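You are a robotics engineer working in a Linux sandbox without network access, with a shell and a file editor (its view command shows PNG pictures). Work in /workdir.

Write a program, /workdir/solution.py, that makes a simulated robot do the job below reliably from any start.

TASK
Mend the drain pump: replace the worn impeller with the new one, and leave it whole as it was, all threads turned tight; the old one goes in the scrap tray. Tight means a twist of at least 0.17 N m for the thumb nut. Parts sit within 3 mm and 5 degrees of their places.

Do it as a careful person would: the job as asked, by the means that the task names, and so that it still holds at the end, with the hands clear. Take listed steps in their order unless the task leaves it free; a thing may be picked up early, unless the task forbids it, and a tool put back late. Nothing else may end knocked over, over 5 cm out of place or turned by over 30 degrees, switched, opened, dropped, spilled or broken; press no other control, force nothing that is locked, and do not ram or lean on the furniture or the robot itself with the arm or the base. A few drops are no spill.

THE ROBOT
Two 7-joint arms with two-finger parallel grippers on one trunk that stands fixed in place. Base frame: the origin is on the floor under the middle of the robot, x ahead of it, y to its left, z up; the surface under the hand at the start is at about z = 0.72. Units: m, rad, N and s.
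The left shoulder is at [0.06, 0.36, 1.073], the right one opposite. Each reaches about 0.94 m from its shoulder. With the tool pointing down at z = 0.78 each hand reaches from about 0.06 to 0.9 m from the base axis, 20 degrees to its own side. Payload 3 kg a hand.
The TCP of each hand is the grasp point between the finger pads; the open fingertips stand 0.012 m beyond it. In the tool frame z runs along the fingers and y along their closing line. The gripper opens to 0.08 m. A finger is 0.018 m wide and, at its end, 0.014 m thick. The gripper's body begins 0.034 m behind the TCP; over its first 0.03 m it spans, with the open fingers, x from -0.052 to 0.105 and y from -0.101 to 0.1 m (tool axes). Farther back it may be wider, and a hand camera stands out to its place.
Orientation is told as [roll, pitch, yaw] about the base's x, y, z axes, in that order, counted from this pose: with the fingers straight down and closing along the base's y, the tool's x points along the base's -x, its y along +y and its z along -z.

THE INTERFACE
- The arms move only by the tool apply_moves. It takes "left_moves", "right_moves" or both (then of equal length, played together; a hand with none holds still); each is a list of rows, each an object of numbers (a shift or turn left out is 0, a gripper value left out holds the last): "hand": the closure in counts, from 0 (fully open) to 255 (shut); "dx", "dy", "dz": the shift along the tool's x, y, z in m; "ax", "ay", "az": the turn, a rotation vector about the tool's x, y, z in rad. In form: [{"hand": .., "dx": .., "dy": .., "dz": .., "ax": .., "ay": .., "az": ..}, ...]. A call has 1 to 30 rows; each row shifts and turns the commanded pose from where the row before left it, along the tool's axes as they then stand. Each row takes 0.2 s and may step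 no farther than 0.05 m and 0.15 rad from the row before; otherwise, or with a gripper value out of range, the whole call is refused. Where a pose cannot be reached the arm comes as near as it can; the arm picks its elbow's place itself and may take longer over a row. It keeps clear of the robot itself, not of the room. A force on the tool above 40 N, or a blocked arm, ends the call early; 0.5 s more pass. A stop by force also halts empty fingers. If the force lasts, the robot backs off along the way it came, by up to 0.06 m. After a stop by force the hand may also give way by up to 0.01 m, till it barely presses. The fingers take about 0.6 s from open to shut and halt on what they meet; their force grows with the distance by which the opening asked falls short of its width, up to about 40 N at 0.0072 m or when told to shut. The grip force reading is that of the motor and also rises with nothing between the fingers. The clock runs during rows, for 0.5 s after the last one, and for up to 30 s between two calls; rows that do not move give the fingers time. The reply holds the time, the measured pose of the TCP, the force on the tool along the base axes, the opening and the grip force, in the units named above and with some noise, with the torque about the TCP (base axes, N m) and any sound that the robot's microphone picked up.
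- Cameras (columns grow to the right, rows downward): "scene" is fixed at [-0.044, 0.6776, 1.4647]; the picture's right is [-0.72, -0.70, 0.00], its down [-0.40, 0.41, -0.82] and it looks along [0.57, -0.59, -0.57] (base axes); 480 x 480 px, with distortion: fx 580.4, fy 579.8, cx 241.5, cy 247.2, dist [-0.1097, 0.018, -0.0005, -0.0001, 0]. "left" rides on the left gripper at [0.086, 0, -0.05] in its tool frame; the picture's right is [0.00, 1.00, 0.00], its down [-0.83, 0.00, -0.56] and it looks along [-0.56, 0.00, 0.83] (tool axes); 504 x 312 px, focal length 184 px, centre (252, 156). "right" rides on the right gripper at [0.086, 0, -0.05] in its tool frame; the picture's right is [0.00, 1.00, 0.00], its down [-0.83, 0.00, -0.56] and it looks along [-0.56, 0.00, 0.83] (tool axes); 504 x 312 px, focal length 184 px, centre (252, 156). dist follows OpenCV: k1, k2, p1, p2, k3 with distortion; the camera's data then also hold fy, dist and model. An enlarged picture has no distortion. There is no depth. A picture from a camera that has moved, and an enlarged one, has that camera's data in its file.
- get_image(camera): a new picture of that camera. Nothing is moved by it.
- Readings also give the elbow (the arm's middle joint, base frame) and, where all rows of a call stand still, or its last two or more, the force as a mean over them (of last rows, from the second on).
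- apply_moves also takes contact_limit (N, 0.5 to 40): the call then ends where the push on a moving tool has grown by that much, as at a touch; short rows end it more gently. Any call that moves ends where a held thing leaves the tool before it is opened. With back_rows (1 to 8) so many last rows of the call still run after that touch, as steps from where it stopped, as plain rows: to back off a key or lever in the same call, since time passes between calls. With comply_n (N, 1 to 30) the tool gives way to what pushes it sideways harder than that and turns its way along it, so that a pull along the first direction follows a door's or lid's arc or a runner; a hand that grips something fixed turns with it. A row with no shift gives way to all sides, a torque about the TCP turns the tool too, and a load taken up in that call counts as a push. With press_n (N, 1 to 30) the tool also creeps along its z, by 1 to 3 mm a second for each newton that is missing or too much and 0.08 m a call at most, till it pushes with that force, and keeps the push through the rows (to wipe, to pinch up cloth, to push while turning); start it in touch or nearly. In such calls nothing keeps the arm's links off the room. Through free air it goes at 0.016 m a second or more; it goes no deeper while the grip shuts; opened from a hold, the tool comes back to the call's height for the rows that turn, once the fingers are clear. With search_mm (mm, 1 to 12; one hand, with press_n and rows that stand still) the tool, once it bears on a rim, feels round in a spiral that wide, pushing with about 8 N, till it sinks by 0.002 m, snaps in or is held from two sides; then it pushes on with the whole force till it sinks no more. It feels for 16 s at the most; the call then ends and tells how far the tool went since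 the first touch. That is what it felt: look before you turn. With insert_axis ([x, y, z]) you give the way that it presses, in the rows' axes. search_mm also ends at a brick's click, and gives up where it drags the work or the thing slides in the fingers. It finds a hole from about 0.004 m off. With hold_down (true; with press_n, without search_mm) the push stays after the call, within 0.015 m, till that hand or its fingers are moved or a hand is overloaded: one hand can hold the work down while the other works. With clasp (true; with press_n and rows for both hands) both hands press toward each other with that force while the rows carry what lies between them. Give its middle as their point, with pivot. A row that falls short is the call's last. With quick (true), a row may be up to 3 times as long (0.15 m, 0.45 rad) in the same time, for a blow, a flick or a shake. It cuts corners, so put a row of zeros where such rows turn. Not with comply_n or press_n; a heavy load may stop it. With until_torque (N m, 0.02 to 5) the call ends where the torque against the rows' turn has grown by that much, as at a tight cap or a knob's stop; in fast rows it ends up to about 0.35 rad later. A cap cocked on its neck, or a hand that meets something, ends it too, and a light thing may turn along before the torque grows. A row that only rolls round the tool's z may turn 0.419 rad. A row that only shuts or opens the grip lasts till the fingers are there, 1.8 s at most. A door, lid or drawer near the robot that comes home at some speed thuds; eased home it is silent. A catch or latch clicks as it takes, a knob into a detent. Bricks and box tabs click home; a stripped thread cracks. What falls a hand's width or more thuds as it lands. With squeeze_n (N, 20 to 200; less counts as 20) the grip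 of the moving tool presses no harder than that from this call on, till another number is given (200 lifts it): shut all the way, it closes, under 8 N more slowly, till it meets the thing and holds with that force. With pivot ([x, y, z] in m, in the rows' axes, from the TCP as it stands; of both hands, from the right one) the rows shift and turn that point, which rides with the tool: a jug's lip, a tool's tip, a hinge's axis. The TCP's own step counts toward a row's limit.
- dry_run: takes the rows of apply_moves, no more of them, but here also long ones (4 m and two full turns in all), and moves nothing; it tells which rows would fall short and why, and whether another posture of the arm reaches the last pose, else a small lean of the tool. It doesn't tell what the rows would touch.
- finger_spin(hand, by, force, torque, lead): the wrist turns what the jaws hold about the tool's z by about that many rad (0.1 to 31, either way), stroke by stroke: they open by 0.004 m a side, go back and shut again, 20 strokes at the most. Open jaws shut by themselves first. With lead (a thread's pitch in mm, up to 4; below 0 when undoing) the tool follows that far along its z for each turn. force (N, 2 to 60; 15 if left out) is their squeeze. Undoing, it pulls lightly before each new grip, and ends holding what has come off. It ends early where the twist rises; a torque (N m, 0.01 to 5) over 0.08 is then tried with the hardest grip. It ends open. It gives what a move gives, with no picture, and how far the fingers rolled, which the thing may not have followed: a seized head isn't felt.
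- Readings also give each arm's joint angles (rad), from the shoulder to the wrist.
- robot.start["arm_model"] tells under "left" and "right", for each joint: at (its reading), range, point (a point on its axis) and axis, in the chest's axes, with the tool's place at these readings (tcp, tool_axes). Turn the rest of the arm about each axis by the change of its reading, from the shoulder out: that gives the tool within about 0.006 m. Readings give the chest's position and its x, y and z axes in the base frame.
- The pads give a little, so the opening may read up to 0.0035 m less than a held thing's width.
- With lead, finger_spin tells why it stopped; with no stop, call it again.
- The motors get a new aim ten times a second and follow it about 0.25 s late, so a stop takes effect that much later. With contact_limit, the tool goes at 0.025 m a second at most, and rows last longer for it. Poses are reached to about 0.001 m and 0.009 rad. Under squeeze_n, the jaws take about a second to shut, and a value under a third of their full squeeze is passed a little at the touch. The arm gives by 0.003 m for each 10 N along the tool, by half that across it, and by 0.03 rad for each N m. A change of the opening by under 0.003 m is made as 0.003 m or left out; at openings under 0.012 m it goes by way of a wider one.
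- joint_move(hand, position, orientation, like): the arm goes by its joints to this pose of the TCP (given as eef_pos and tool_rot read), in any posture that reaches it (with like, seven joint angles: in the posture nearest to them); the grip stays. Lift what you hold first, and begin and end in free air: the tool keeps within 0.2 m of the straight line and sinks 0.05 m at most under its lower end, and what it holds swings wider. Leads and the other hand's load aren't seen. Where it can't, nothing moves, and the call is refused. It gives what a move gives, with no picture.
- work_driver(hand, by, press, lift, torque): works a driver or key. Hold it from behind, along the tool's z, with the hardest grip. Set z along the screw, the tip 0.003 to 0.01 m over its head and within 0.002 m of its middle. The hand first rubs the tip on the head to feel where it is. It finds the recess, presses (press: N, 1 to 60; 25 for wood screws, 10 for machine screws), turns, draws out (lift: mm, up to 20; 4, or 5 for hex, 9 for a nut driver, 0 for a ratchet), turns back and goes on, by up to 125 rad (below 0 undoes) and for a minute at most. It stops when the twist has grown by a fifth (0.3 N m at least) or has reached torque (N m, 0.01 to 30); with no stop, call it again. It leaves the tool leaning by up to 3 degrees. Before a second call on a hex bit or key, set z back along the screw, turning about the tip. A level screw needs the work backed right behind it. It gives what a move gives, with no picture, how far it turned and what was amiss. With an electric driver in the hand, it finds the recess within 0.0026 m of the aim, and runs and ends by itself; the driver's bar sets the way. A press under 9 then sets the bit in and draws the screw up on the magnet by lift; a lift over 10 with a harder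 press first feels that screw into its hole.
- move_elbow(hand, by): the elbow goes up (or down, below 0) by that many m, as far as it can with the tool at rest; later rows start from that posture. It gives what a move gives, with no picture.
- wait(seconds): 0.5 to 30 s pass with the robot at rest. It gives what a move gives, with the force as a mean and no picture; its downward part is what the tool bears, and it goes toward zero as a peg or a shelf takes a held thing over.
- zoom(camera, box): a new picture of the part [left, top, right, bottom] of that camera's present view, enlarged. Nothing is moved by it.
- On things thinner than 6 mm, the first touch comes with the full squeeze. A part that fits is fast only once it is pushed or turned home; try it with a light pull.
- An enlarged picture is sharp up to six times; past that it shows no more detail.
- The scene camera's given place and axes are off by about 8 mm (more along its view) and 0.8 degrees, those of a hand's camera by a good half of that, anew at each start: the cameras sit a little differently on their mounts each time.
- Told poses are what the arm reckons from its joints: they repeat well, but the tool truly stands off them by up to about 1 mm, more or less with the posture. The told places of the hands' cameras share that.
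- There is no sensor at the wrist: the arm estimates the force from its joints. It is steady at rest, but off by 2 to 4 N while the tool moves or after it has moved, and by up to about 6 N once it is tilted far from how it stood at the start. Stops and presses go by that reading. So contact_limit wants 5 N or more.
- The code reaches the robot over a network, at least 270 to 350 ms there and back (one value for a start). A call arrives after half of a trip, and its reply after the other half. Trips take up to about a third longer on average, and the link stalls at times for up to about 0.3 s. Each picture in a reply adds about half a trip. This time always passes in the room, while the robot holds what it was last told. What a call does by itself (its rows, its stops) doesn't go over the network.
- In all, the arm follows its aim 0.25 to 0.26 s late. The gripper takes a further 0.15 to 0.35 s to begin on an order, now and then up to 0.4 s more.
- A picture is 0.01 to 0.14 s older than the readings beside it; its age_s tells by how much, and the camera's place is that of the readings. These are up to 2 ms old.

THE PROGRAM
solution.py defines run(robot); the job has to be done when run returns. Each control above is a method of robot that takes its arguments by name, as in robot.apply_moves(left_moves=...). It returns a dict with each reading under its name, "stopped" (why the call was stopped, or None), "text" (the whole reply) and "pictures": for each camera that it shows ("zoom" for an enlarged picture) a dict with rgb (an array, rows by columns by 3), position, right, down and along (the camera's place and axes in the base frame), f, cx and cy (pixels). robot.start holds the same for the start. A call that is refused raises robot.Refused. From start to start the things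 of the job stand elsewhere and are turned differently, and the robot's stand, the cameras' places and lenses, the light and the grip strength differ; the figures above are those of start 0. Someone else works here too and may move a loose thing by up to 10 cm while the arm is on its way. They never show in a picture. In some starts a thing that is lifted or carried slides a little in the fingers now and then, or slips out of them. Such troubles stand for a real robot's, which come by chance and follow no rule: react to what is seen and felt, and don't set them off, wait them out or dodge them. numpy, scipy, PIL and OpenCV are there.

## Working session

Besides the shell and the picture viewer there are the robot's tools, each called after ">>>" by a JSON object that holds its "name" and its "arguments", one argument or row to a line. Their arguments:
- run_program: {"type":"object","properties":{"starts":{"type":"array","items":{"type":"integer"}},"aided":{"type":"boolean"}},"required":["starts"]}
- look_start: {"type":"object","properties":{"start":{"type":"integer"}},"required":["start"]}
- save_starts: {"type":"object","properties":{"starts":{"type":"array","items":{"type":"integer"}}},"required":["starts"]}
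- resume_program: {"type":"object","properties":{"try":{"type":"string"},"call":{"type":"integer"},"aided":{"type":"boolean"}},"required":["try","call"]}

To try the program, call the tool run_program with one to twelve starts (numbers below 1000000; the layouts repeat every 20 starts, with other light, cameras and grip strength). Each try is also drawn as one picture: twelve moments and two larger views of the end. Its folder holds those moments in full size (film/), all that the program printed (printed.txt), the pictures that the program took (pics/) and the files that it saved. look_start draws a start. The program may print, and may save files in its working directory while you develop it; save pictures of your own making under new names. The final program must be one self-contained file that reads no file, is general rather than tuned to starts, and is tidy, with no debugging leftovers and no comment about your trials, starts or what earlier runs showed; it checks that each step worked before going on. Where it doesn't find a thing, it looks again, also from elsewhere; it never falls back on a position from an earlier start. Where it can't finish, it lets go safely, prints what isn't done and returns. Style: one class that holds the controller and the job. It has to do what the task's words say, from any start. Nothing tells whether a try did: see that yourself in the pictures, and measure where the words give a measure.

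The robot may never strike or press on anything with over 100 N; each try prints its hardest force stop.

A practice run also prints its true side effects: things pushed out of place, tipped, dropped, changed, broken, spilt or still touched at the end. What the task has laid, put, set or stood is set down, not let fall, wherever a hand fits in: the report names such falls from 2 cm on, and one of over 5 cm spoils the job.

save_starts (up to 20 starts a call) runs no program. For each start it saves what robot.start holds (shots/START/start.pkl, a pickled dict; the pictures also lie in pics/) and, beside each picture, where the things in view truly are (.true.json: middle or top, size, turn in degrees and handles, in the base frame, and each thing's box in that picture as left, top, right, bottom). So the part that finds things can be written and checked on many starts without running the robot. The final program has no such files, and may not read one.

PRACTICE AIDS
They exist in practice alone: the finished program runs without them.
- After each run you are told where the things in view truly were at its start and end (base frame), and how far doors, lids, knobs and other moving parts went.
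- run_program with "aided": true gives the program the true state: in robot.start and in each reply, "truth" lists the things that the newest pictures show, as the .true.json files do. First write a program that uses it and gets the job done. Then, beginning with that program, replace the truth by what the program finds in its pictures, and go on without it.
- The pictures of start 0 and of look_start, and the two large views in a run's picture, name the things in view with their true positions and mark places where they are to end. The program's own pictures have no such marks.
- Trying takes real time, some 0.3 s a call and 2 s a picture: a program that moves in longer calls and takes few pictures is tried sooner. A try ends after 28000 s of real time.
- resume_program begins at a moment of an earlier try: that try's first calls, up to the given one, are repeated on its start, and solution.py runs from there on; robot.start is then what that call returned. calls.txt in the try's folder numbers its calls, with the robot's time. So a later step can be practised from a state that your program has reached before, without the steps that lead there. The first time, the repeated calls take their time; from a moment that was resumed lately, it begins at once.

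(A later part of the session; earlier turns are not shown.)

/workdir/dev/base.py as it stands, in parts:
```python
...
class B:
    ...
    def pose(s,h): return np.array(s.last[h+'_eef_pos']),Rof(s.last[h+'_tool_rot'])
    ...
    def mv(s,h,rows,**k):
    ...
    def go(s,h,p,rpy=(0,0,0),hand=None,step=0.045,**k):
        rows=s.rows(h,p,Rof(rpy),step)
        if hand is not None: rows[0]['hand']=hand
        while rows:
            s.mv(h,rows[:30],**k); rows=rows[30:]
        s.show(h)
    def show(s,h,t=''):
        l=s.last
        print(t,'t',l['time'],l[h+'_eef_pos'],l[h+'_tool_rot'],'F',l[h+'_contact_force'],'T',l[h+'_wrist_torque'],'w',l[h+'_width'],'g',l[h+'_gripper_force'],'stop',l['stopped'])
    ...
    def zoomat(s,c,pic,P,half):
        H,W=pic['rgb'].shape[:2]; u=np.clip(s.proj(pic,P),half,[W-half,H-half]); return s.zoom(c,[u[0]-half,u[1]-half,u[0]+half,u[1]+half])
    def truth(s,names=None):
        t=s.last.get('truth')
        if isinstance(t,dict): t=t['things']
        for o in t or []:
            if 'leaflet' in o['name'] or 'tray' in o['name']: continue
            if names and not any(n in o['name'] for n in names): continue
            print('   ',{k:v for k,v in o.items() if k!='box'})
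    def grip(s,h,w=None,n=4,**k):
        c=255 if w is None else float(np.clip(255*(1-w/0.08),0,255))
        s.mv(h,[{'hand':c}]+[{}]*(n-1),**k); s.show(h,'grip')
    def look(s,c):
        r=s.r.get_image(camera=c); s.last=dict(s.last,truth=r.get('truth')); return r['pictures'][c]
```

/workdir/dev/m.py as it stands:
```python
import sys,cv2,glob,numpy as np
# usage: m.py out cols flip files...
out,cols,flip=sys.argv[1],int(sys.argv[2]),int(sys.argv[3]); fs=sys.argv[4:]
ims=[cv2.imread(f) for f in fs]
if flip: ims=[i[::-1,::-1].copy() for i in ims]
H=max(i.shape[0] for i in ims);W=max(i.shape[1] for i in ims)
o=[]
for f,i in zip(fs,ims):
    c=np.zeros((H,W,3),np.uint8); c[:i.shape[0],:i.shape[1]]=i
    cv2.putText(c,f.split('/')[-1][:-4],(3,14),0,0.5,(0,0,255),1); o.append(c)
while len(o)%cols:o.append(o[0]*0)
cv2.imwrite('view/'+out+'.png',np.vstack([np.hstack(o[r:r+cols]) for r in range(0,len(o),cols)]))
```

>>> {"name": "resume_program", "arguments": {
  "try": "runs/009_start13",
  "call": 125,
  "aided": true
}}

```text
start 13: the program ran to its end; ended at 461 s after 25 calls; force stops 0; side effects: none; picture: runs/010_start13/film.png
truly, at the start (base frame, m): new impeller middle [0.469, 0.196, 0.735], turned 75.0 degrees; yellow strainer middle [0.39, 0.03, 0.809], turned -90.0 degrees; grey pump cover middle [0.405, 0.03, 0.822], turned -90.0 degrees; thumb nut middle [0.45, 0.03, 0.801], turned -90.0 degrees; thumb nut middle [0.36, 0.082, 0.801], turned -90.0 degrees; thumb nut middle [0.36, -0.022, 0.801], turned -90.0 degrees; scrap tray top [0.383, -0.233, 0.724], turned -73.0 degrees; pump leaflet middle [0.678, -0.055, 0.853], turned -90.0 degrees; scrap tray middle [0.383, -0.233, 0.735], turned -73.0 degrees
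truly, at the end (base frame, m): new impeller middle [0.469, 0.196, 0.735], turned 75.0 degrees; wear plate middle [0.39, 0.03, 0.789], turned -90.0 degrees; yellow strainer middle [0.39, 0.03, 0.809], turned -90.0 degrees; grey pump cover middle [0.415, 0.328, 0.755], turned -93.0 degrees; red shaft cap middle [0.39, 0.03, 0.802], turned -90.0 degrees; thumb nut middle [0.285, 0.235, 0.729], turned 55.0 degrees; thumb nut middle [0.278, 0.169, 0.729], turned -45.0 degrees; thumb nut middle [0.28, -0.109, 0.729], turned -124.0 degrees; scrap tray top [0.383, -0.233, 0.724], turned -73.0 degrees; scrap tray middle [0.383, -0.233, 0.735], turned -73.0 degrees; pump leaflet middle [0.678, -0.055, 0.853], turned -90.0 degrees
0.3903, 0.0301, 0.854] [0.0, -0.007, -0.004] F [-1.2, 1.1, -0.1] T [-0.41, -0.16, 0.09] w 0.0308 g 0.0 stop stopped in row 3 (left hand): the held thing left the tool; the commanded pose is now the measured one
 t 445.0 [0.3898, 0.0304, 0.92] [0.002, 0.005, -0.003] F [0.3, -0.1, -1.2] T [-0.11, 0.09, 0.0] w 0.0285 g 25.8 stop None
    {'name': 'wear plate', 'centre': [0.39, 0.03, 0.789], 'size': [0.07, 0.07, 0.022], 'yaw': -90.0, 'tilt': 0, 'foot_top_z': [0.778, 0.8]}
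    {'name': 'yellow strainer', 'centre': [0.39, 0.03, 0.809], 'size': [0.04, 0.04, 0.045], 'yaw': -90.0, 'tilt': 0, 'foot_top_z': [0.787, 0.832]}
    {'name': 'grey pump cover', 'centre': [0.405, 0.029, 0.887], 'size': [0.122, 0.109, 0.07], 'yaw': -93.0, 'tilt': 1, 'foot_top_z': [0.851, 0.922]}
 t 448.4 [0.4, 0.3289, 0.9204] [0.0, 0.005, 0.003] F [0.0, 0.0, -1.2] T [-0.15, 0.17, 0.18] w 0.0285 g 26.2 stop None
 t 449.7 [0.3993, 0.3292, 0.8003] [0.0, 0.004, 0.003] F [0.5, 0.3, 1.0] T [-0.15, -0.01, 0.0] w 0.0285 g 26.4 stop None
 t 451.4 [0.3997, 0.3292, 0.788] [0.0, 0.004, 0.003] F [0.1, 0.3, 2.3] T [-0.2, -0.01, 0.15] w 0.0285 g 26.1 stop stopped in row 1 (left hand): the force on the tool changed by as much as was asked; the commanded pose now lies on the row's line, as far along as the tool got
grip t 454.1 [0.3989, 0.3299, 0.7879] [0.0, 0.004, 0.003] F [0.5, 0.3, 1.4] T [0.06, -0.03, 0.08] w 0.0699 g 0.0 stop None
 t 455.7 [0.399, 0.3307, 0.9302] [-0.002, -0.007, -0.005] F [0.1, 0.5, -0.5] T [-0.11, 0.05, 0.04] w 0.0699 g 0.0 stop None
    {'name': 'grey pump cover', 'centre': [0.415, 0.328, 0.755], 'size': [0.122, 0.109, 0.07], 'yaw': -93.0, 'tilt': 0, 'foot_top_z': [0.72, 0.79]}
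 t 458.4 [0.3882, 0.0299, 0.9292] [0.002, -0.005, -0.005] F [0.6, 0.7, 0.1] T [-0.27, 0.2, 0.11] w 0.0699 g 0.0 stop None
 t 459.6 [0.3883, 0.031, 0.8598] [0.0, -0.003, -0.005] F [0.3, -0.5, 2.5] T [-0.14, -0.08, 0.14] w 0.0699 g 0.1 stop None
    {'name': 'new impeller', 'centre': [0.469, 0.196, 0.735], 'size': [0.046, 0.046, 0.03], 'yaw': 75.0, 'tilt': 0, 'foot_top_z': [0.72, 0.75]}
    {'name': 'wear plate', 'centre': [0.39, 0.03, 0.789], 'size': [0.07, 0.07, 0.022], 'yaw': -90.0, 'tilt': 0, 'foot_top_z': [0.778, 0.8]}
    {'name': 'yellow strainer', 'centre': [0.39, 0.03, 0.809], 'size': [0.04, 0.04, 0.045], 'yaw': -90.0, 'tilt': 0, 'foot_top_z': [0.787, 0.832]}
    {'name': 'red shaft cap', 'centre': [0.39, 0.03, 0.802], 'size': [0.017, 0.017, 0.015], 'yaw': -90.0, 'tilt': 0, 'foot_top_z': [0.794, 0.809]}
```

```bash
cd /workdir; head -22 runs/010_start13/printed.txt | cut -c1-330; python3 dev/m.py a 3 1 $(ls runs/010_start13/pics/*.png | grep -v 000_)
```

```text
[-0.567, -1.297, 1.868, 3.002, 1.822, 1.258, -0.426]
left hand would fall short: row 1 (row 1: joint 4 at its end (1 is at the shoulder); short by 0.105 m and 0.0 rad; another posture of the arm reaches the last pose) ['stopped', 'text', 'left hand would fall short', 'truth', 'pictures']
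every row is in reach
 t 430.7 [0.3402, 0.2203, 0.8004] [0.004, 0.004, -0.003] F [-1.7, 0.1, 0.8] T [-0.08, -0.12, 0.09] w 0.0452 g 0.1 stop None
 t 432.1 [0.3387, 0.2204, 0.9306] [0.0, -0.005, -0.002] F [-0.1, -0.6, -0.6] T [-0.03, 0.02, 0.12] w 0.0452 g 0.0 stop None
[-0.698, -1.426, 1.312, 2.855, 1.285, 1.499, -0.422]
 t 433.9 [0.3898, 0.0298, 0.9308] [0.005, -0.002, -0.002] F [-0.3, 1.2, 0.9] T [-0.24, -0.08, 0.39] w 0.0802 g 0.0 stop None
 t 435.1 [0.3899, 0.0303, 0.8808] [0.002, -0.004, -0.002] F [0.3, 0.5, 1.6] T [-0.17, -0.12, 0.22] w 0.0802 g 0.1 stop None
 t 437.9 [0.3902, 0.0304, 0.8504] [0.0, -0.004, -0.002] F [-0.7, 0.4, 0.8] T [-0.31, -0.2, -0.06] w 0.0802 g 0.0 stop None
grip t 440.7 [0.3901, 0.0303, 0.8506] [0.0, -0.004, -0.004] F [-0.5, 0.0, 0.8] T [-0.32, -0.18, -0.09] w 0.049 g 29.5 stop None
 t 442.8 [0.3903, 0.0301, 0.854] [0.0, -0.007, -0.004] F [-1.2, 1.1, -0.1] T [-0.41, -0.16, 0.09] w 0.0308 g 0.0 stop stopped in row 3 (left hand): the held thing left the tool; the commanded pose is now the measured one
 t 445.0 [0.3898, 0.0304, 0.92] [0.002, 0.005, -0.003] F [0.3, -0.1, -1.2] T [-0.11, 0.09, 0.0] w 0.0285 g 25.8 stop None
    {'name': 'wear plate', 'centre': [0.39, 0.03, 0.789], 'size': [0.07, 0.07, 0.022], 'yaw': -90.0, 'tilt': 0, 'foot_top_z': [0.778, 0.8]}
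    {'name': 'yellow strainer', 'centre': [0.39, 0.03, 0.809], 'size': [0.04, 0.04, 0.045], 'yaw': -90.0, 'tilt': 0, 'foot_top_z': [0.787, 0.832]}
    {'name': 'grey pump cover', 'centre': [0.405, 0.029, 0.887], 'size': [0.122, 0.109, 0.07], 'yaw': -93.0, 'tilt': 1, 'foot_top_z': [0.851, 0.922]}
 t 448.4 [0.4, 0.3289, 0.9204] [0.0, 0.005, 0.003] F [0.0, 0.0, -1.2] T [-0.15, 0.17, 0.18] w 0.0285 g 26.2 stop None
 t 449.7 [0.3993, 0.3292, 0.8003] [0.0, 0.004, 0.003] F [0.5, 0.3, 1.0] T [-0.15, -0.01, 0.0] w 0.0285 g 26.4 stop None
 t 451.4 [0.3997, 0.3292, 0.788] [0.0, 0.004, 0.003] F [0.1, 0.3, 2.3] T [-0.2, -0.01, 0.15] w 0.0285 g 26.1 stop stopped in row 1 (left hand): the force on the tool changed by as much as was asked; the commanded pose now lies on the row's line, as far along as the tool got
grip t 454.1 [0.3989, 0.3299, 0.7879] [0.0, 0.004, 0.003] F [0.5, 0.3, 1.4] T [0.06, -0.03, 0.08] w 0.0699 g 0.0 stop None
 t 455.7 [0.399, 0.3307, 0.9302] [-0.002, -0.007, -0.005] F [0.1, 0.5, -0.5] T [-0.11, 0.05, 0.04] w 0.0699 g 0.0 stop None
    {'name': 'grey pump cover', 'centre': [0.415, 0.328, 0.755], 'size': [0.122, 0.109, 0.07], 'yaw': -93.0, 'tilt': 0, 'foot_top_z': [0.72, 0.79]}
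 t 458.4 [0.3882, 0.0299, 0.9292] [0.002, -0.005, -0.005] F [0.6, 0.7, 0.1] T [-0.27, 0.2, 0.11] w 0.0699 g 0.0 stop None
```

View /workdir/view/a.png

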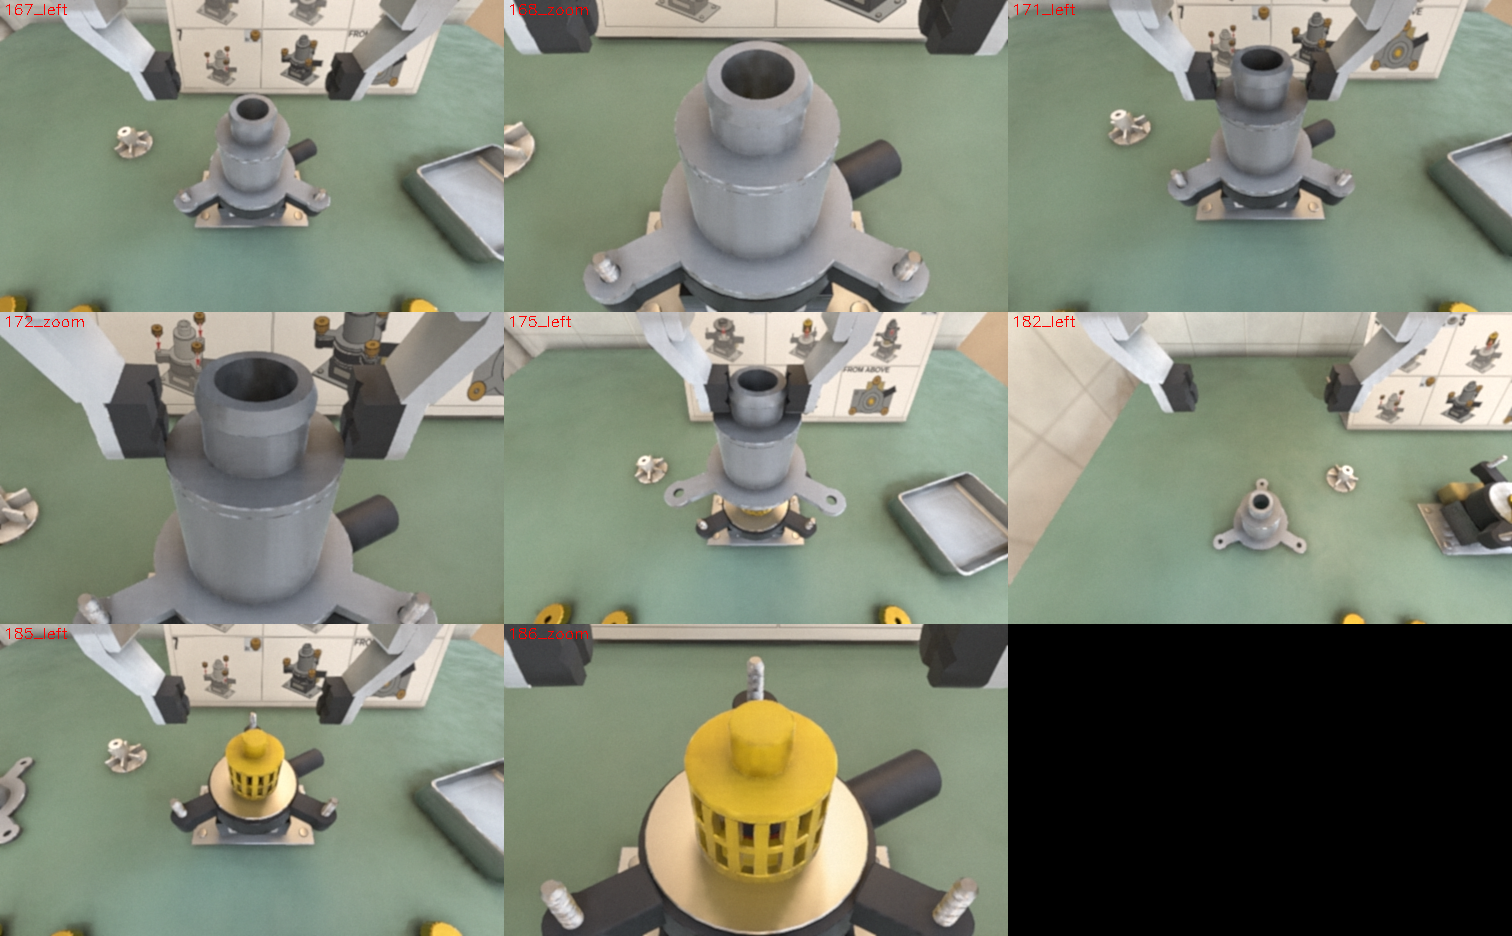

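```bash
cd /workdir; cat > dev/e1.py <<'E'
def park(b,P,z,zc,w,name):
    P=np.array(P+[0])
    b.go('left',P+[0,0,z]); b.go('left',P+[0,0,zc+0.012]); b.go('left',P+[0,0,zc-0.01],contact_limit=5)
    b.grip('left',w); b.go('left',P+[0,0,zc+0.04])
    p=b.look('left'); b.truth([name]); b.zoomat('left',p,P+[0,0,0.735],50)
    b.go('left',P+[0,0,0.88]); b.go('left',[0.39,0.03,0.88])
def run(robot):
    if 'left_eef_pos' not in robot.start: robot.start=robot.wait(seconds=0.5)
    b=B(robot)
    C=np.array([0.39,0.03,0])
    b.go('left',C+[0,0,0.833],hand=130,contact_limit=8)
    b.grip('left',squeeze_n=20)
    b.go('left',C+[0,0,0.838],step=0.002)
    b.go('left',C+[0,0,0.88],step=0.01)
    p=b.look('left'); b.truth(['stra']); b.zoomat('left',p,C+[0,0,0.85],60)
    park(b,[0.37,0.21],0.88,0.766,0.04,'stra')
    b.go('left',C+[0,0,0.83],hand=100)
    p=b.look('left'); b.truth(['plate','cap','imp']); b.zoomat('left',p,C+[0,0,0.795],60)
    b.go('left',C+[0,0,0.802],contact_limit=8)
    b.grip('left',squeeze_n=20)
    b.go('left',C+[0,0,0.807],step=0.002)
    b.go('left',C+[0,0,0.86],step=0.01)
    p=b.look('left'); b.truth(['plate']); b.zoomat('left',p,C+[0,0,0.83],70)
    park(b,[0.50,0.11],0.86,0.744,0.05,'plate')
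    b.go('left',C+[0,0,0.83],hand=140)
    p=b.look('left'); b.truth(['cap','imp']); b.zoomat('left',p,C+[0,0,0.79],55)
    b.go('left',C+[0,0,0.809],contact_limit=8)
    b.grip('left',squeeze_n=30)
    for i in range(8):
        b.mv('left',[{'dz':-0.0015},{},{}]); b.show('left','pull')
    b.go('left',C+[0,0,0.85],step=0.01)
    p=b.look('left'); b.truth(['cap','imp']); b.zoomat('left',p,C+[0,0,0.843],40)
    park(b,[0.33,0.14],0.86,0.735,0.04,'cap')
    b.go('left',C+[0,0,0.825],hand=140)
    p=b.look('left'); b.truth(['imp']); b.zoomat('left',p,C+[0,0,0.785],50)
    b.go('left',C+[0.03,0,0.86],(0,0.4,0))
    p=b.look('left'); b.zoomat('left',p,C+[0,0,0.785],35)
    b.go('left',C+[0,0,0.86])
E
cat dev/base.py dev/e1.py > solution.py
```

```text
(no output)
```

>>> {"name": "resume_program", "arguments": {
  "try": "runs/010_start13",
  "call": 148,
  "aided": true
}}

```text
start 13: the program ran to its end; ended at 538 s after 65 calls; force stops 0; side effects: none; picture: runs/011_start13/film.png
truly, at the start (base frame, m): new impeller middle [0.469, 0.196, 0.735], turned 75.0 degrees; yellow strainer middle [0.39, 0.03, 0.809], turned -90.0 degrees; grey pump cover middle [0.405, 0.03, 0.822], turned -90.0 degrees; thumb nut middle [0.45, 0.03, 0.801], turned -90.0 degrees; thumb nut middle [0.36, 0.082, 0.801], turned -90.0 degrees; thumb nut middle [0.36, -0.022, 0.801], turned -90.0 degrees; scrap tray top [0.383, -0.233, 0.724], turned -73.0 degrees; pump leaflet middle [0.678, -0.055, 0.853], turned -90.0 degrees; scrap tray middle [0.383, -0.233, 0.735], turned -73.0 degrees
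truly, at the end (base frame, m): new impeller middle [0.469, 0.196, 0.735], turned 75.0 degrees; wear plate middle [0.5, 0.11, 0.731], turned -90.0 degrees; yellow strainer middle [0.37, 0.209, 0.742], turned -90.0 degrees; grey pump cover middle [0.414, 0.33, 0.755], turned -90.0 degrees; red shaft cap middle [0.33, 0.14, 0.727], turned -90.0 degrees; thumb nut middle [0.285, 0.235, 0.729], turned 55.0 degrees; thumb nut middle [0.278, 0.169, 0.729], turned -45.0 degrees; thumb nut middle [0.28, -0.109, 0.729], turned -124.0 degrees; worn impeller middle [0.39, 0.03, 0.779], turned -90.0 degrees; scrap tray top [0.383, -0.233, 0.724], turned -73.0 degrees; scrap tray middle [0.383, -0.233, 0.735], turned -73.0 degrees; pump leaflet middle [0.678, -0.055, 0.853], turned -90.0 degrees
 0.0305, 0.8212] [-0.002, 0.003, -0.004] F [-0.4, -0.3, -0.6] T [-0.05, 0.04, -0.06] w 0.0163 g 24.8 stop None
 t 520.0 [0.3897, 0.0301, 0.8507] [-0.002, 0.003, -0.004] F [0.6, 1.1, -2.0] T [-0.22, 0.07, -0.03] w 0.0163 g 25.6 stop None
    {'name': 'new impeller', 'centre': [0.469, 0.196, 0.735], 'size': [0.046, 0.046, 0.03], 'yaw': 75.0, 'tilt': 0, 'foot_top_z': [0.72, 0.75]}
    {'name': 'red shaft cap', 'centre': [0.39, 0.03, 0.843], 'size': [0.017, 0.017, 0.015], 'yaw': -90.0, 'tilt': 0, 'foot_top_z': [0.835, 0.85]}
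    {'name': 'worn impeller', 'centre': [0.39, 0.03, 0.779], 'size': [0.046, 0.046, 0.03], 'yaw': -90.0, 'tilt': 0, 'foot_top_z': [0.764, 0.794]}
 t 522.2 [0.3297, 0.1402, 0.8603] [-0.004, 0.002, -0.004] F [1.3, -0.6, 0.6] T [0.01, 0.18, 0.12] w 0.0163 g 25.3 stop None
 t 523.6 [0.3304, 0.1402, 0.7466] [-0.002, 0.002, -0.004] F [1.1, 0.7, 2.1] T [-0.16, -0.01, 0.01] w 0.0163 g 25.6 stop None
 t 525.2 [0.3305, 0.1403, 0.735] [-0.002, 0.003, -0.004] F [0.2, 1.3, 1.2] T [-0.26, 0.02, 0.14] w 0.0163 g 25.5 stop stopped in row 1 (left hand): the force on the tool changed by as much as was asked; the commanded pose now lies on the row's line, as far along as the tool got
grip t 527.2 [0.3305, 0.1403, 0.735] [-0.002, 0.003, -0.004] F [0.3, 1.1, 1.2] T [-0.24, 0.03, 0.14] w 0.0403 g 0.2 stop None
 t 528.2 [0.3292, 0.1403, 0.7753] [0.003, -0.005, 0.005] F [0.5, 0.4, -0.7] T [-0.06, -0.09, -0.02] w 0.0403 g 0.0 stop None
    {'name': 'red shaft cap', 'centre': [0.33, 0.14, 0.727], 'size': [0.017, 0.017, 0.015], 'yaw': -90.0, 'tilt': 0, 'foot_top_z': [0.72, 0.735]}
 t 530.6 [0.3288, 0.1405, 0.8802] [0.001, -0.005, 0.005] F [0.1, -0.8, -0.1] T [-0.15, 0.05, 0.17] w 0.0403 g 0.1 stop None
 t 532.0 [0.3895, 0.0298, 0.88] [0.007, -0.002, 0.003] F [0.3, 0.5, 0.6] T [-0.12, 0.0, 0.08] w 0.0403 g 0.1 stop None
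 t 533.2 [0.3898, 0.0299, 0.8251] [0.003, -0.005, 0.005] F [-0.6, 1.3, 1.7] T [-0.17, 0.12, 0.13] w 0.0365 g 0.1 stop None
    {'name': 'new impeller', 'centre': [0.469, 0.196, 0.735], 'size': [0.046, 0.046, 0.03], 'yaw': 75.0, 'tilt': 0, 'foot_top_z': [0.72, 0.75]}
    {'name': 'worn impeller', 'centre': [0.39, 0.03, 0.779], 'size': [0.046, 0.046, 0.03], 'yaw': -90.0, 'tilt': 0, 'foot_top_z': [0.764, 0.794]}
 t 535.4 [0.4188, 0.0302, 0.8604] [-0.002, 0.389, -0.002] F [0.8, 0.9, 0.4] T [-0.37, -0.08, 0.36] w 0.0365 g 0.1 stop None
 t 537.6 [0.3898, 0.0303, 0.8603] [-0.002, -0.003, 0.005] F [0.7, 0.2, 0.0] T [0.0, 0.09, -0.02] w 0.0365 g 0.1 stop None
```

```bash
cd /workdir; grep -E "^(grip|pull)|stopped|'(yellow|wear)" runs/011_start13/printed.txt | cut -c1-135; tail -1 runs/011_start13/calls.txt; python3 dev/m.py a 3 1 $(ls runs/011_start13/pics/*zoom.png)
```

```text
grip t 463.0 [0.3903, 0.0301, 0.8338] [0.002, 0.002, 0.003] F [0.8, -0.1, 2.9] T [-0.22, 0.02, 0.11] w 0.0148 g 16.8 stop None
    {'name': 'yellow strainer', 'centre': [0.39, 0.03, 0.856], 'size': [0.04, 0.04, 0.045], 'yaw': -90.0, 'tilt': 0, 'foot_top_z': [0.8
 t 471.7 [0.3699, 0.2096, 0.7664] [-0.005, -0.002, 0.002] F [0.0, 0.9, 1.1] T [-0.29, 0.19, 0.12] w 0.0148 g 16.8 stop stopped in row 1
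grip t 473.7 [0.3698, 0.2095, 0.7664] [-0.005, -0.002, 0.002] F [-0.2, 1.0, 1.0] T [-0.3, 0.17, 0.12] w 0.0399 g 0.2 stop None
    {'name': 'yellow strainer', 'centre': [0.37, 0.209, 0.742], 'size': [0.04, 0.04, 0.045], 'yaw': -90.0, 'tilt': 0, 'foot_top_z': [0.
    {'name': 'wear plate', 'centre': [0.39, 0.03, 0.789], 'size': [0.07, 0.07, 0.022], 'yaw': -90.0, 'tilt': 0, 'foot_top_z': [0.778, 0
grip t 485.8 [0.3899, 0.0297, 0.8021] [0.002, 0.005, 0.004] F [0.0, -0.1, 2.5] T [-0.09, 0.12, 0.22] w 0.0315 g 17.7 stop None
    {'name': 'wear plate', 'centre': [0.39, 0.03, 0.847], 'size': [0.07, 0.07, 0.022], 'yaw': -90.0, 'tilt': 0, 'foot_top_z': [0.836, 0
 t 494.6 [0.4996, 0.1101, 0.7431] [0.002, 0.005, 0.002] F [-0.2, 0.4, 1.1] T [-0.18, -0.06, 0.14] w 0.0315 g 17.5 stop stopped in row 1
grip t 496.6 [0.4997, 0.1101, 0.7435] [0.002, 0.005, 0.002] F [0.1, 0.4, 1.4] T [-0.14, -0.09, 0.14] w 0.0494 g 0.3 stop None
    {'name': 'wear plate', 'centre': [0.5, 0.11, 0.731], 'size': [0.07, 0.07, 0.022], 'yaw': -90.0, 'tilt': 0, 'foot_top_z': [0.72, 0.7
grip t 507.6 [0.3899, 0.0303, 0.8095] [-0.002, 0.003, -0.004] F [0.9, -1.2, 1.0] T [0.07, 0.24, -0.05] w 0.0163 g 25.2 stop None
pull t 508.9 [0.3899, 0.0303, 0.8096] [-0.002, 0.003, -0.004] F [1.1, -1.1, -1.8] T [0.06, 0.25, -0.05] w 0.0163 g 25.0 stop None
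pull t 510.3 [0.3899, 0.0303, 0.8096] [-0.002, 0.003, -0.004] F [1.3, -1.4, -8.4] T [0.06, 0.23, -0.05] w 0.0163 g 24.9 stop None
pull t 511.7 [0.3899, 0.0303, 0.8096] [-0.002, 0.003, -0.004] F [1.2, -1.3, -11.8] T [0.06, 0.23, -0.05] w 0.0163 g 26.0 stop None
pull t 513.1 [0.3898, 0.0302, 0.8159] [-0.002, 0.002, -0.004] F [0.4, -1.3, -1.1] T [-0.19, 0.08, 0.21] w 0.0163 g 25.4 stop None
pull t 514.5 [0.3898, 0.0303, 0.8166] [-0.002, 0.003, -0.004] F [0.9, -1.3, -1.0] T [-0.05, 0.12, 0.12] w 0.0163 g 25.2 stop None
pull t 515.9 [0.3896, 0.0304, 0.8187] [-0.002, 0.003, -0.004] F [1.3, -0.3, -0.9] T [-0.15, 0.33, 0.11] w 0.0163 g 25.9 stop None
pull t 517.2 [0.39, 0.0305, 0.8196] [-0.002, 0.003, -0.004] F [0.4, -0.5, -0.9] T [-0.09, 0.15, -0.01] w 0.0163 g 25.5 stop None
pull t 518.6 [0.3899, 0.0305, 0.8212] [-0.002, 0.003, -0.004] F [-0.4, -0.3, -0.6] T [-0.05, 0.04, -0.06] w 0.0163 g 24.8 stop None
 t 525.2 [0.3305, 0.1403, 0.735] [-0.002, 0.003, -0.004] F [0.2, 1.3, 1.2] T [-0.26, 0.02, 0.14] w 0.0163 g 25.5 stop stopped in row 1 
grip t 527.2 [0.3305, 0.1403, 0.735] [-0.002, 0.003, -0.004] F [0.3, 1.1, 1.2] T [-0.24, 0.03, 0.14] w 0.0403 g 0.2 stop None
213 537.6 s apply_moves
```

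View /workdir/view/a.png

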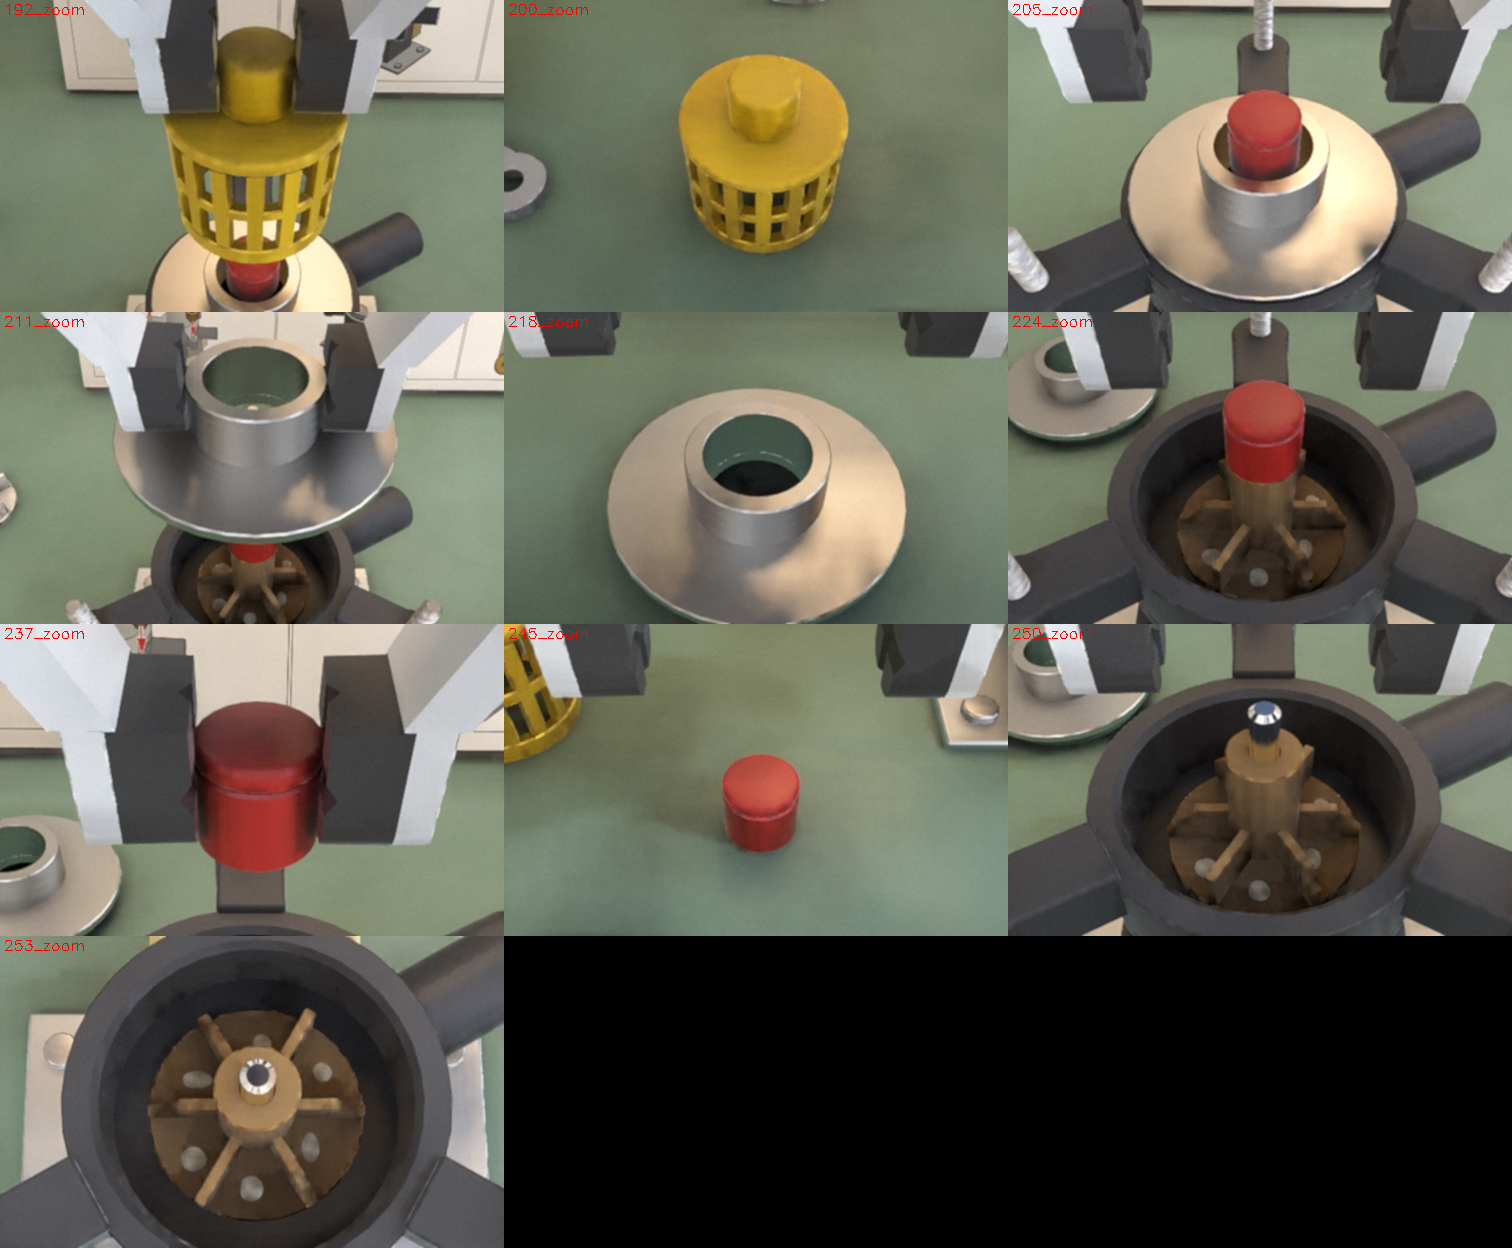

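```bash
cd /workdir; cat > dev/e1.py <<'E'
def run(robot):
    if 'left_eef_pos' not in robot.start: robot.start=robot.wait(seconds=0.5)
    b=B(robot)
    C=np.array([0.39,0.03,0]); h='left'
    b.go(h,C+[0,0,0.82],hand=165)
    b.go(h,C+[0,0,0.795],contact_limit=8)
    b.grip(h,squeeze_n=30)
    for i in range(5):
        b.mv(h,[{'dz':-0.0015},{},{}]); b.show(h,'pull')
    b.go(h,C+[0,0,0.85],step=0.005)
    p=b.look(h); b.truth(['worn']); b.zoomat(h,p,C+[0,0,0.84],55)
    T=np.array([0.383,-0.233,0])
    b.go(h,C+[0,0,0.87]); b.go(h,T+[0,0,0.87]); b.go(h,T+[0,0,0.77]); b.go(h,T+[0,0,0.745],contact_limit=5)
    b.grip(h,0.04); b.go(h,T+[0,0,0.87]); p=b.look(h); b.truth(['worn'])
    b.go(h,C+[0,0,0.87]); b.go(h,C+[0,0,0.825])
    p=b.look(h); b.zoomat(h,p,C+[0,0,0.785],26)
    b.go(h,C+[0,0,0.86]); b.go(h,C+[0,0,0.86],(0,0,-1.57)); b.go(h,C+[0,0,0.825],(0,0,-1.57))
    p=b.look(h); b.zoomat(h,p,C+[0,0,0.785],26)
    b.go(h,C+[0,0,0.86],(0,0,-1.57));b.go(h,C+[0,0,0.86],(0,0,-3.14)); b.go(h,C+[0,0,0.825],(0,0,-3.14))
    p=b.look(h); b.zoomat(h,p,C+[0,0,0.785],26)
    b.go(h,C+[0,0,0.86],(0,0,-3.14));b.go(h,C+[0,0,0.86],(0,0,-1.57));b.go(h,C+[0,0,0.86])
    b.go(h,C+[0.05,0,0.83],(0,0.5,0))
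    p=b.look(h); b.zoomat(h,p,C+[0,0,0.80],26)
    b.go(h,C+[0,0,0.87])
    I=np.array([0.469,0.196,0])
    b.go(h,I+[0,0,0.87]); b.go(h,I+[0.05,0,0.785],(0,0.5,0))
    p=b.look(h); b.zoomat(h,p,I+[0,0,0.75],26)
    b.go(h,I+[0,0,0.80])
E
cat dev/base.py dev/e1.py > solution.py
```

```text
(no output)
```

>>> {"name": "resume_program", "arguments": {
  "try": "runs/011_start13",
  "call": 213,
  "aided": true
}}

```text
start 13: the program ran to its end; ended at 597 s after 44 calls; force stops 0; side effects: none; picture: runs/012_start13/film.png
truly, at the start (base frame, m): new impeller middle [0.469, 0.196, 0.735], turned 75.0 degrees; yellow strainer middle [0.39, 0.03, 0.809], turned -90.0 degrees; grey pump cover middle [0.405, 0.03, 0.822], turned -90.0 degrees; thumb nut middle [0.45, 0.03, 0.801], turned -90.0 degrees; thumb nut middle [0.36, 0.082, 0.801], turned -90.0 degrees; thumb nut middle [0.36, -0.022, 0.801], turned -90.0 degrees; scrap tray top [0.383, -0.233, 0.724], turned -73.0 degrees; pump leaflet middle [0.678, -0.055, 0.853], turned -90.0 degrees; scrap tray middle [0.383, -0.233, 0.735], turned -73.0 degrees
truly, at the end (base frame, m): new impeller middle [0.469, 0.196, 0.735], turned 75.0 degrees; wear plate middle [0.5, 0.11, 0.731], turned -90.0 degrees; yellow strainer middle [0.37, 0.209, 0.742], turned -90.0 degrees; grey pump cover middle [0.414, 0.33, 0.755], turned -90.0 degrees; red shaft cap middle [0.33, 0.14, 0.727], turned -90.0 degrees; thumb nut middle [0.285, 0.235, 0.729], turned 55.0 degrees; thumb nut middle [0.278, 0.169, 0.729], turned -45.0 degrees; thumb nut middle [0.28, -0.109, 0.729], turned -124.0 degrees; worn impeller middle [0.382, -0.233, 0.739], turned -84.0 degrees; scrap tray top [0.383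, -0.233, 0.724], turned -73.0 degrees; pump leaflet middle [0.678, -0.055, 0.853], turned -90.0 degrees; scrap tray middle [0.383, -0.233, 0.735], turned -73.0 degrees
 hand): the force on the tool changed by as much as was asked; the commanded pose now lies on the row's line, as far along as the tool got
grip t 561.9 [0.3816, -0.2334, 0.7565] [0.002, -0.002, -0.004] F [1.7, 0.4, 1.5] T [-0.09, 0.21, -0.13] w 0.0403 g 0.1 stop None
 t 563.2 [0.3828, -0.2328, 0.8706] [0.002, -0.002, -0.004] F [-0.3, 0.9, 0.0] T [-0.18, -0.01, -0.07] w 0.0403 g 0.2 stop None
    {'name': 'worn impeller', 'centre': [0.382, -0.233, 0.739], 'size': [0.046, 0.046, 0.03], 'yaw': -84.0, 'tilt': 0, 'foot_top_z': [0.724, 0.754]}
 t 565.7 [0.3896, 0.0303, 0.8704] [-0.003, 0.002, 0.002] F [-0.8, -1.4, -0.1] T [0.02, -0.15, -0.19] w 0.0403 g 0.0 stop None
 t 566.8 [0.3899, 0.0307, 0.825] [0.002, 0.004, 0.003] F [1.0, -0.2, 1.4] T [-0.04, 0.15, 0.11] w 0.0403 g 0.1 stop None
 t 568.7 [0.3898, 0.0304, 0.8597] [0.0, 0.004, 0.002] F [-0.2, 0.3, 0.9] T [-0.13, -0.08, 0.02] w 0.0403 g 0.1 stop None
 t 571.9 [0.3901, 0.0305, 0.8601] [-0.003, 0.003, -1.571] F [1.3, -0.2, 0.0] T [-0.1, 0.17, 0.04] w 0.0403 g 0.1 stop None
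 t 572.9 [0.3899, 0.0306, 0.825] [-0.004, 0.005, -1.567] F [0.1, 0.4, 1.9] T [-0.14, 0.03, 0.08] w 0.0403 g 0.0 stop None
 t 574.7 [0.3893, 0.0298, 0.8606] [0.0, 0.0, -1.569] F [-0.3, 0.0, -0.5] T [-0.24, -0.08, 0.13] w 0.0403 g 0.1 stop None
 t 577.9 [0.3898, 0.0306, 0.8603] [0.0, 0.002, 3.14] F [-0.8, 0.2, -0.5] T [-0.16, -0.12, 0.13] w 0.0403 g 0.0 stop None
 t 578.9 [0.3898, 0.0303, 0.8257] [-0.002, 0.002, -3.138] F [0.1, 0.4, 1.6] T [-0.11, -0.07, 0.16] w 0.0403 g 0.0 stop None
 t 580.7 [0.3893, 0.0301, 0.8607] [0.0, 0.002, -3.138] F [-0.5, 0.3, -0.3] T [-0.24, 0.11, -0.05] w 0.0403 g 0.0 stop None
 t 583.9 [0.39, 0.0307, 0.8599] [-0.004, 0.002, -1.566] F [-0.3, 1.0, -0.7] T [-0.17, -0.03, 0.04] w 0.0403 g 0.1 stop None
 t 587.1 [0.3899, 0.0306, 0.86] [0.0, -0.001, 0.003] F [-0.6, -0.5, 0.5] T [-0.03, -0.01, 0.06] w 0.0403 g 0.0 stop None
 t 588.7 [0.4391, 0.0299, 0.8303] [0.0, 0.505, -0.002] F [-0.8, 0.0, 0.6] T [-0.17, 0.02, 0.12] w 0.0403 g 0.1 stop None
 t 591.1 [0.3906, 0.0307, 0.8702] [0.002, 0.0, 0.0] F [-0.1, 0.4, -0.9] T [-0.01, -0.18, 0.11] w 0.0403 g 0.1 stop None
 t 592.9 [0.4679, 0.1966, 0.8702] [-0.001, 0.002, -0.002] F [-0.5, -0.6, 0.1] T [-0.13, -0.02, 0.16] w 0.0403 g 0.0 stop None
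 t 594.5 [0.5183, 0.1962, 0.7845] [0.0, 0.504, 0.002] F [-0.8, 0.9, 1.7] T [-0.28, -0.17, 0.07] w 0.0403 g 0.1 stop None
 t 596.9 [0.4684, 0.1967, 0.8] [-0.002, 0.001, 0.002] F [1.3, -0.5, 1.1] T [-0.07, 0.21, -0.13] w 0.0403 g 0.1 stop None
```

```bash
cd /workdir; d=$(ls -d runs/* | tail -1); grep -E "^(grip|pull)|stopped|'(worn)" $d/printed.txt | cut -c1-135; tail -1 $d/calls.txt; python3 dev/m.py a 3 1 $(ls $d/pics/*zoom.png)
```

```text
grip t 543.3 [0.3894, 0.0302, 0.795] [0.002, -0.002, -0.004] F [-0.8, 0.1, 1.1] T [-0.06, -0.05, 0.08] w 0.0152 g 27.5 stop None
pull t 544.7 [0.3894, 0.0302, 0.795] [0.002, -0.002, -0.004] F [-0.4, -0.5, -5.1] T [-0.05, -0.07, 0.09] w 0.0152 g 27.2 stop None
pull t 546.1 [0.3894, 0.0302, 0.795] [0.002, -0.002, -0.004] F [-0.8, -0.4, -8.5] T [-0.06, -0.07, 0.08] w 0.0152 g 27.5 stop None
pull t 547.4 [0.3894, 0.0302, 0.795] [0.002, -0.002, -0.004] F [-0.5, -0.7, -14.9] T [-0.07, -0.07, 0.08] w 0.0152 g 27.9 stop None
pull t 548.8 [0.3895, 0.0301, 0.796] [0.002, 0.0, -0.004] F [-1.1, -0.5, -15.9] T [0.04, -0.22, 0.1] w 0.0152 g 27.8 stop None
pull t 550.2 [0.3893, 0.0303, 0.7981] [0.002, 0.0, -0.004] F [-0.6, -0.3, -17.1] T [-0.22, -0.09, 0.14] w 0.0152 g 27.7 stop None
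    {'name': 'worn impeller', 'centre': [0.389, 0.029, 0.833], 'size': [0.046, 0.046, 0.03], 'yaw': -90.0, 'tilt': 1, 'foot_top_z': [0.
 t 559.9 [0.3816, -0.2334, 0.7565] [0.002, -0.002, -0.004] F [1.9, 0.3, 1.3] T [-0.09, 0.2, -0.12] w 0.0152 g 26.6 stop stopped in row 
grip t 561.9 [0.3816, -0.2334, 0.7565] [0.002, -0.002, -0.004] F [1.7, 0.4, 1.5] T [-0.09, 0.21, -0.13] w 0.0403 g 0.1 stop None
    {'name': 'worn impeller', 'centre': [0.382, -0.233, 0.739], 'size': [0.046, 0.046, 0.03], 'yaw': -84.0, 'tilt': 0, 'foot_top_z': [0
257 596.9 s apply_moves
```

View /workdir/view/a.png

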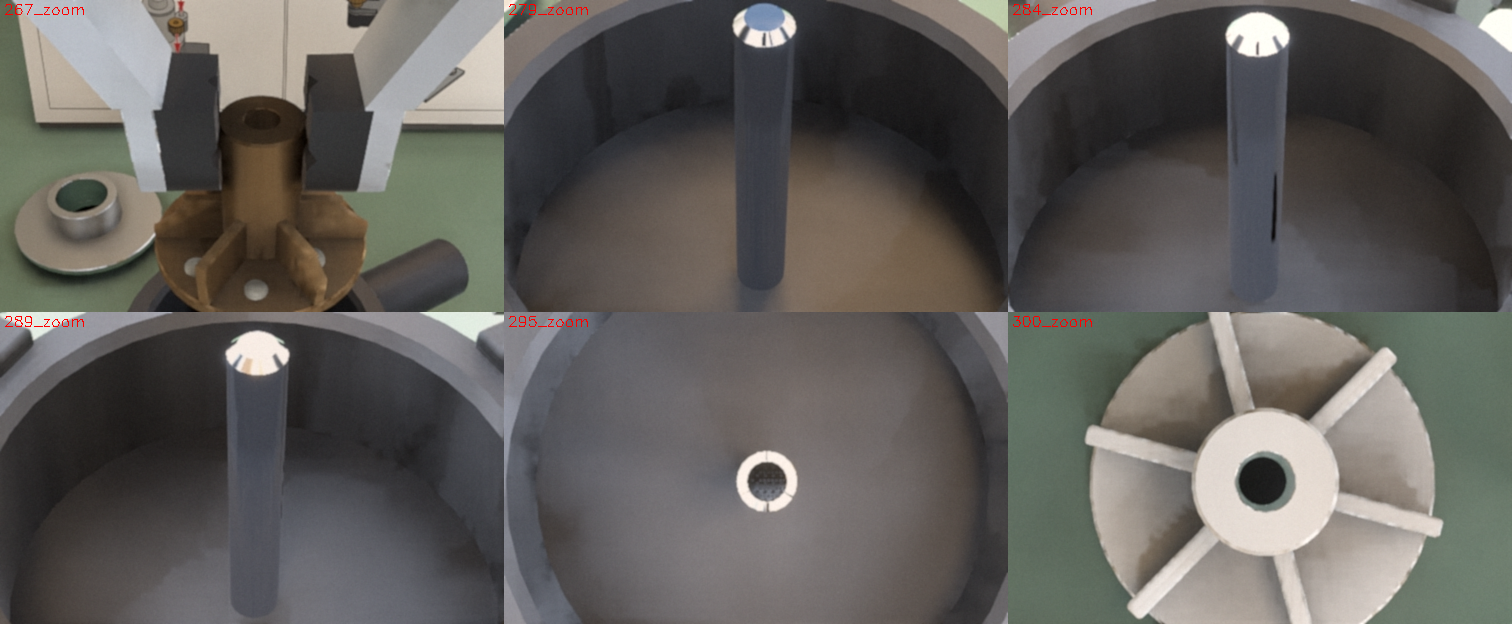

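```bash
cd /workdir; cat > dev/e1.py <<'E'
h='left'
C=np.array([0.39,0.03,0])
def pick(b,P,z,w,sq,yaw=0,zc=0.88):
    P=np.array(P+[0]); r=(0,0,yaw)
    b.go(h,P+[0,0,zc],r,hand=255*(1-w/0.08)); b.go(h,P+[0,0,z+0.02],r); b.go(h,P+[0,0,z],r,contact_limit=8)
    b.grip(h,squeeze_n=sq,n=2); b.go(h,P+[0,0,zc],r,step=0.02)
def down(b,P,z0,z1,lim=6,step=0.002,yaw=0):
    b.go(h,P+[0,0,z0],(0,0,yaw))
    b.go(h,P+[0,0,z1],(0,0,yaw),step=step,contact_limit=lim); b.show(h,'DOWN')
def run(robot):
    if 'left_eef_pos' not in robot.start: robot.start=robot.wait(seconds=0.5)
    b=B(robot)
    pick(b,[0.469,0.196],0.751,0.035,200,np.radians(-15),0.86)
    b.go(h,C+[0,0,0.86]); b.go(h,C+[0,0,0.842])
    p=b.look(h); b.truth(['new']); b.zoomat(h,p,C+[0,0,0.825],55)
    down(b,C,0.84,0.79)
    for i in range(3):
        b.go(h,C+[0,0,0.786],step=0.001,contact_limit=12); b.show(h,'PUSH')
    p=b.look(h); b.truth(['new']); b.zoomat(h,p,C+[0,0,0.785],55)
    b.go(h,b.pose(h)[0]); b.grip(h,0.03); b.go(h,C+[0,0,0.83])
    p=b.look(h); b.truth(['new']); b.zoomat(h,p,C+[0,0,0.785],45)
    b.go(h,C+[0,0,0.87])
    pick(b,[0.33,0.14],0.735,0.035,30,0,0.86)
    b.go(h,C+[0,0,0.86]); down(b,C,0.825,0.80)
    for i in range(3):
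        b.go(h,C+[0,0,0.80],step=0.001,contact_limit=10); b.show(h,'PUSH')
    b.go(h,b.pose(h)[0]); b.grip(h,0.03); b.go(h,C+[0,0,0.84])
    p=b.look(h); b.truth(['new','cap']); b.zoomat(h,p,C+[0,0,0.79],45)
    b.go(h,C+[0,0,0.87])
    pick(b,[0.5,0.11],0.744,0.05,20,0,0.86)
    b.go(h,C+[0,0,0.86]); down(b,C,0.84,0.79)
    b.grip(h,0.045); b.go(h,C+[0,0,0.87]); p=b.look(h); b.truth(['plate'])
    pick(b,[0.37,0.209],0.767,0.035,20,0,0.88)
    b.go(h,C+[0,0,0.88]); down(b,C,0.86,0.82)
    b.grip(h,0.035); b.go(h,C+[0,0,0.88]); p=b.look(h); b.truth(['stra'])
    pick(b,[0.399,0.33],0.762,0.072,30,0,0.895)
    b.go(h,C+[0,0,0.895]); p=b.look(h); b.truth(['cover'])
    b.go(h,C+[0,0,0.855],contact_limit=6); p=b.look(h); b.zoomat(h,p,C+[0,0,0.82],90)
    down(b,C,0.855,0.82)
    b.grip(h,0.07); b.go(h,C+[0,0,0.92]); p=b.look(h); b.truth(['cover'])
E
cat dev/base.py dev/e1.py > solution.py
```

```text
(no output)
```

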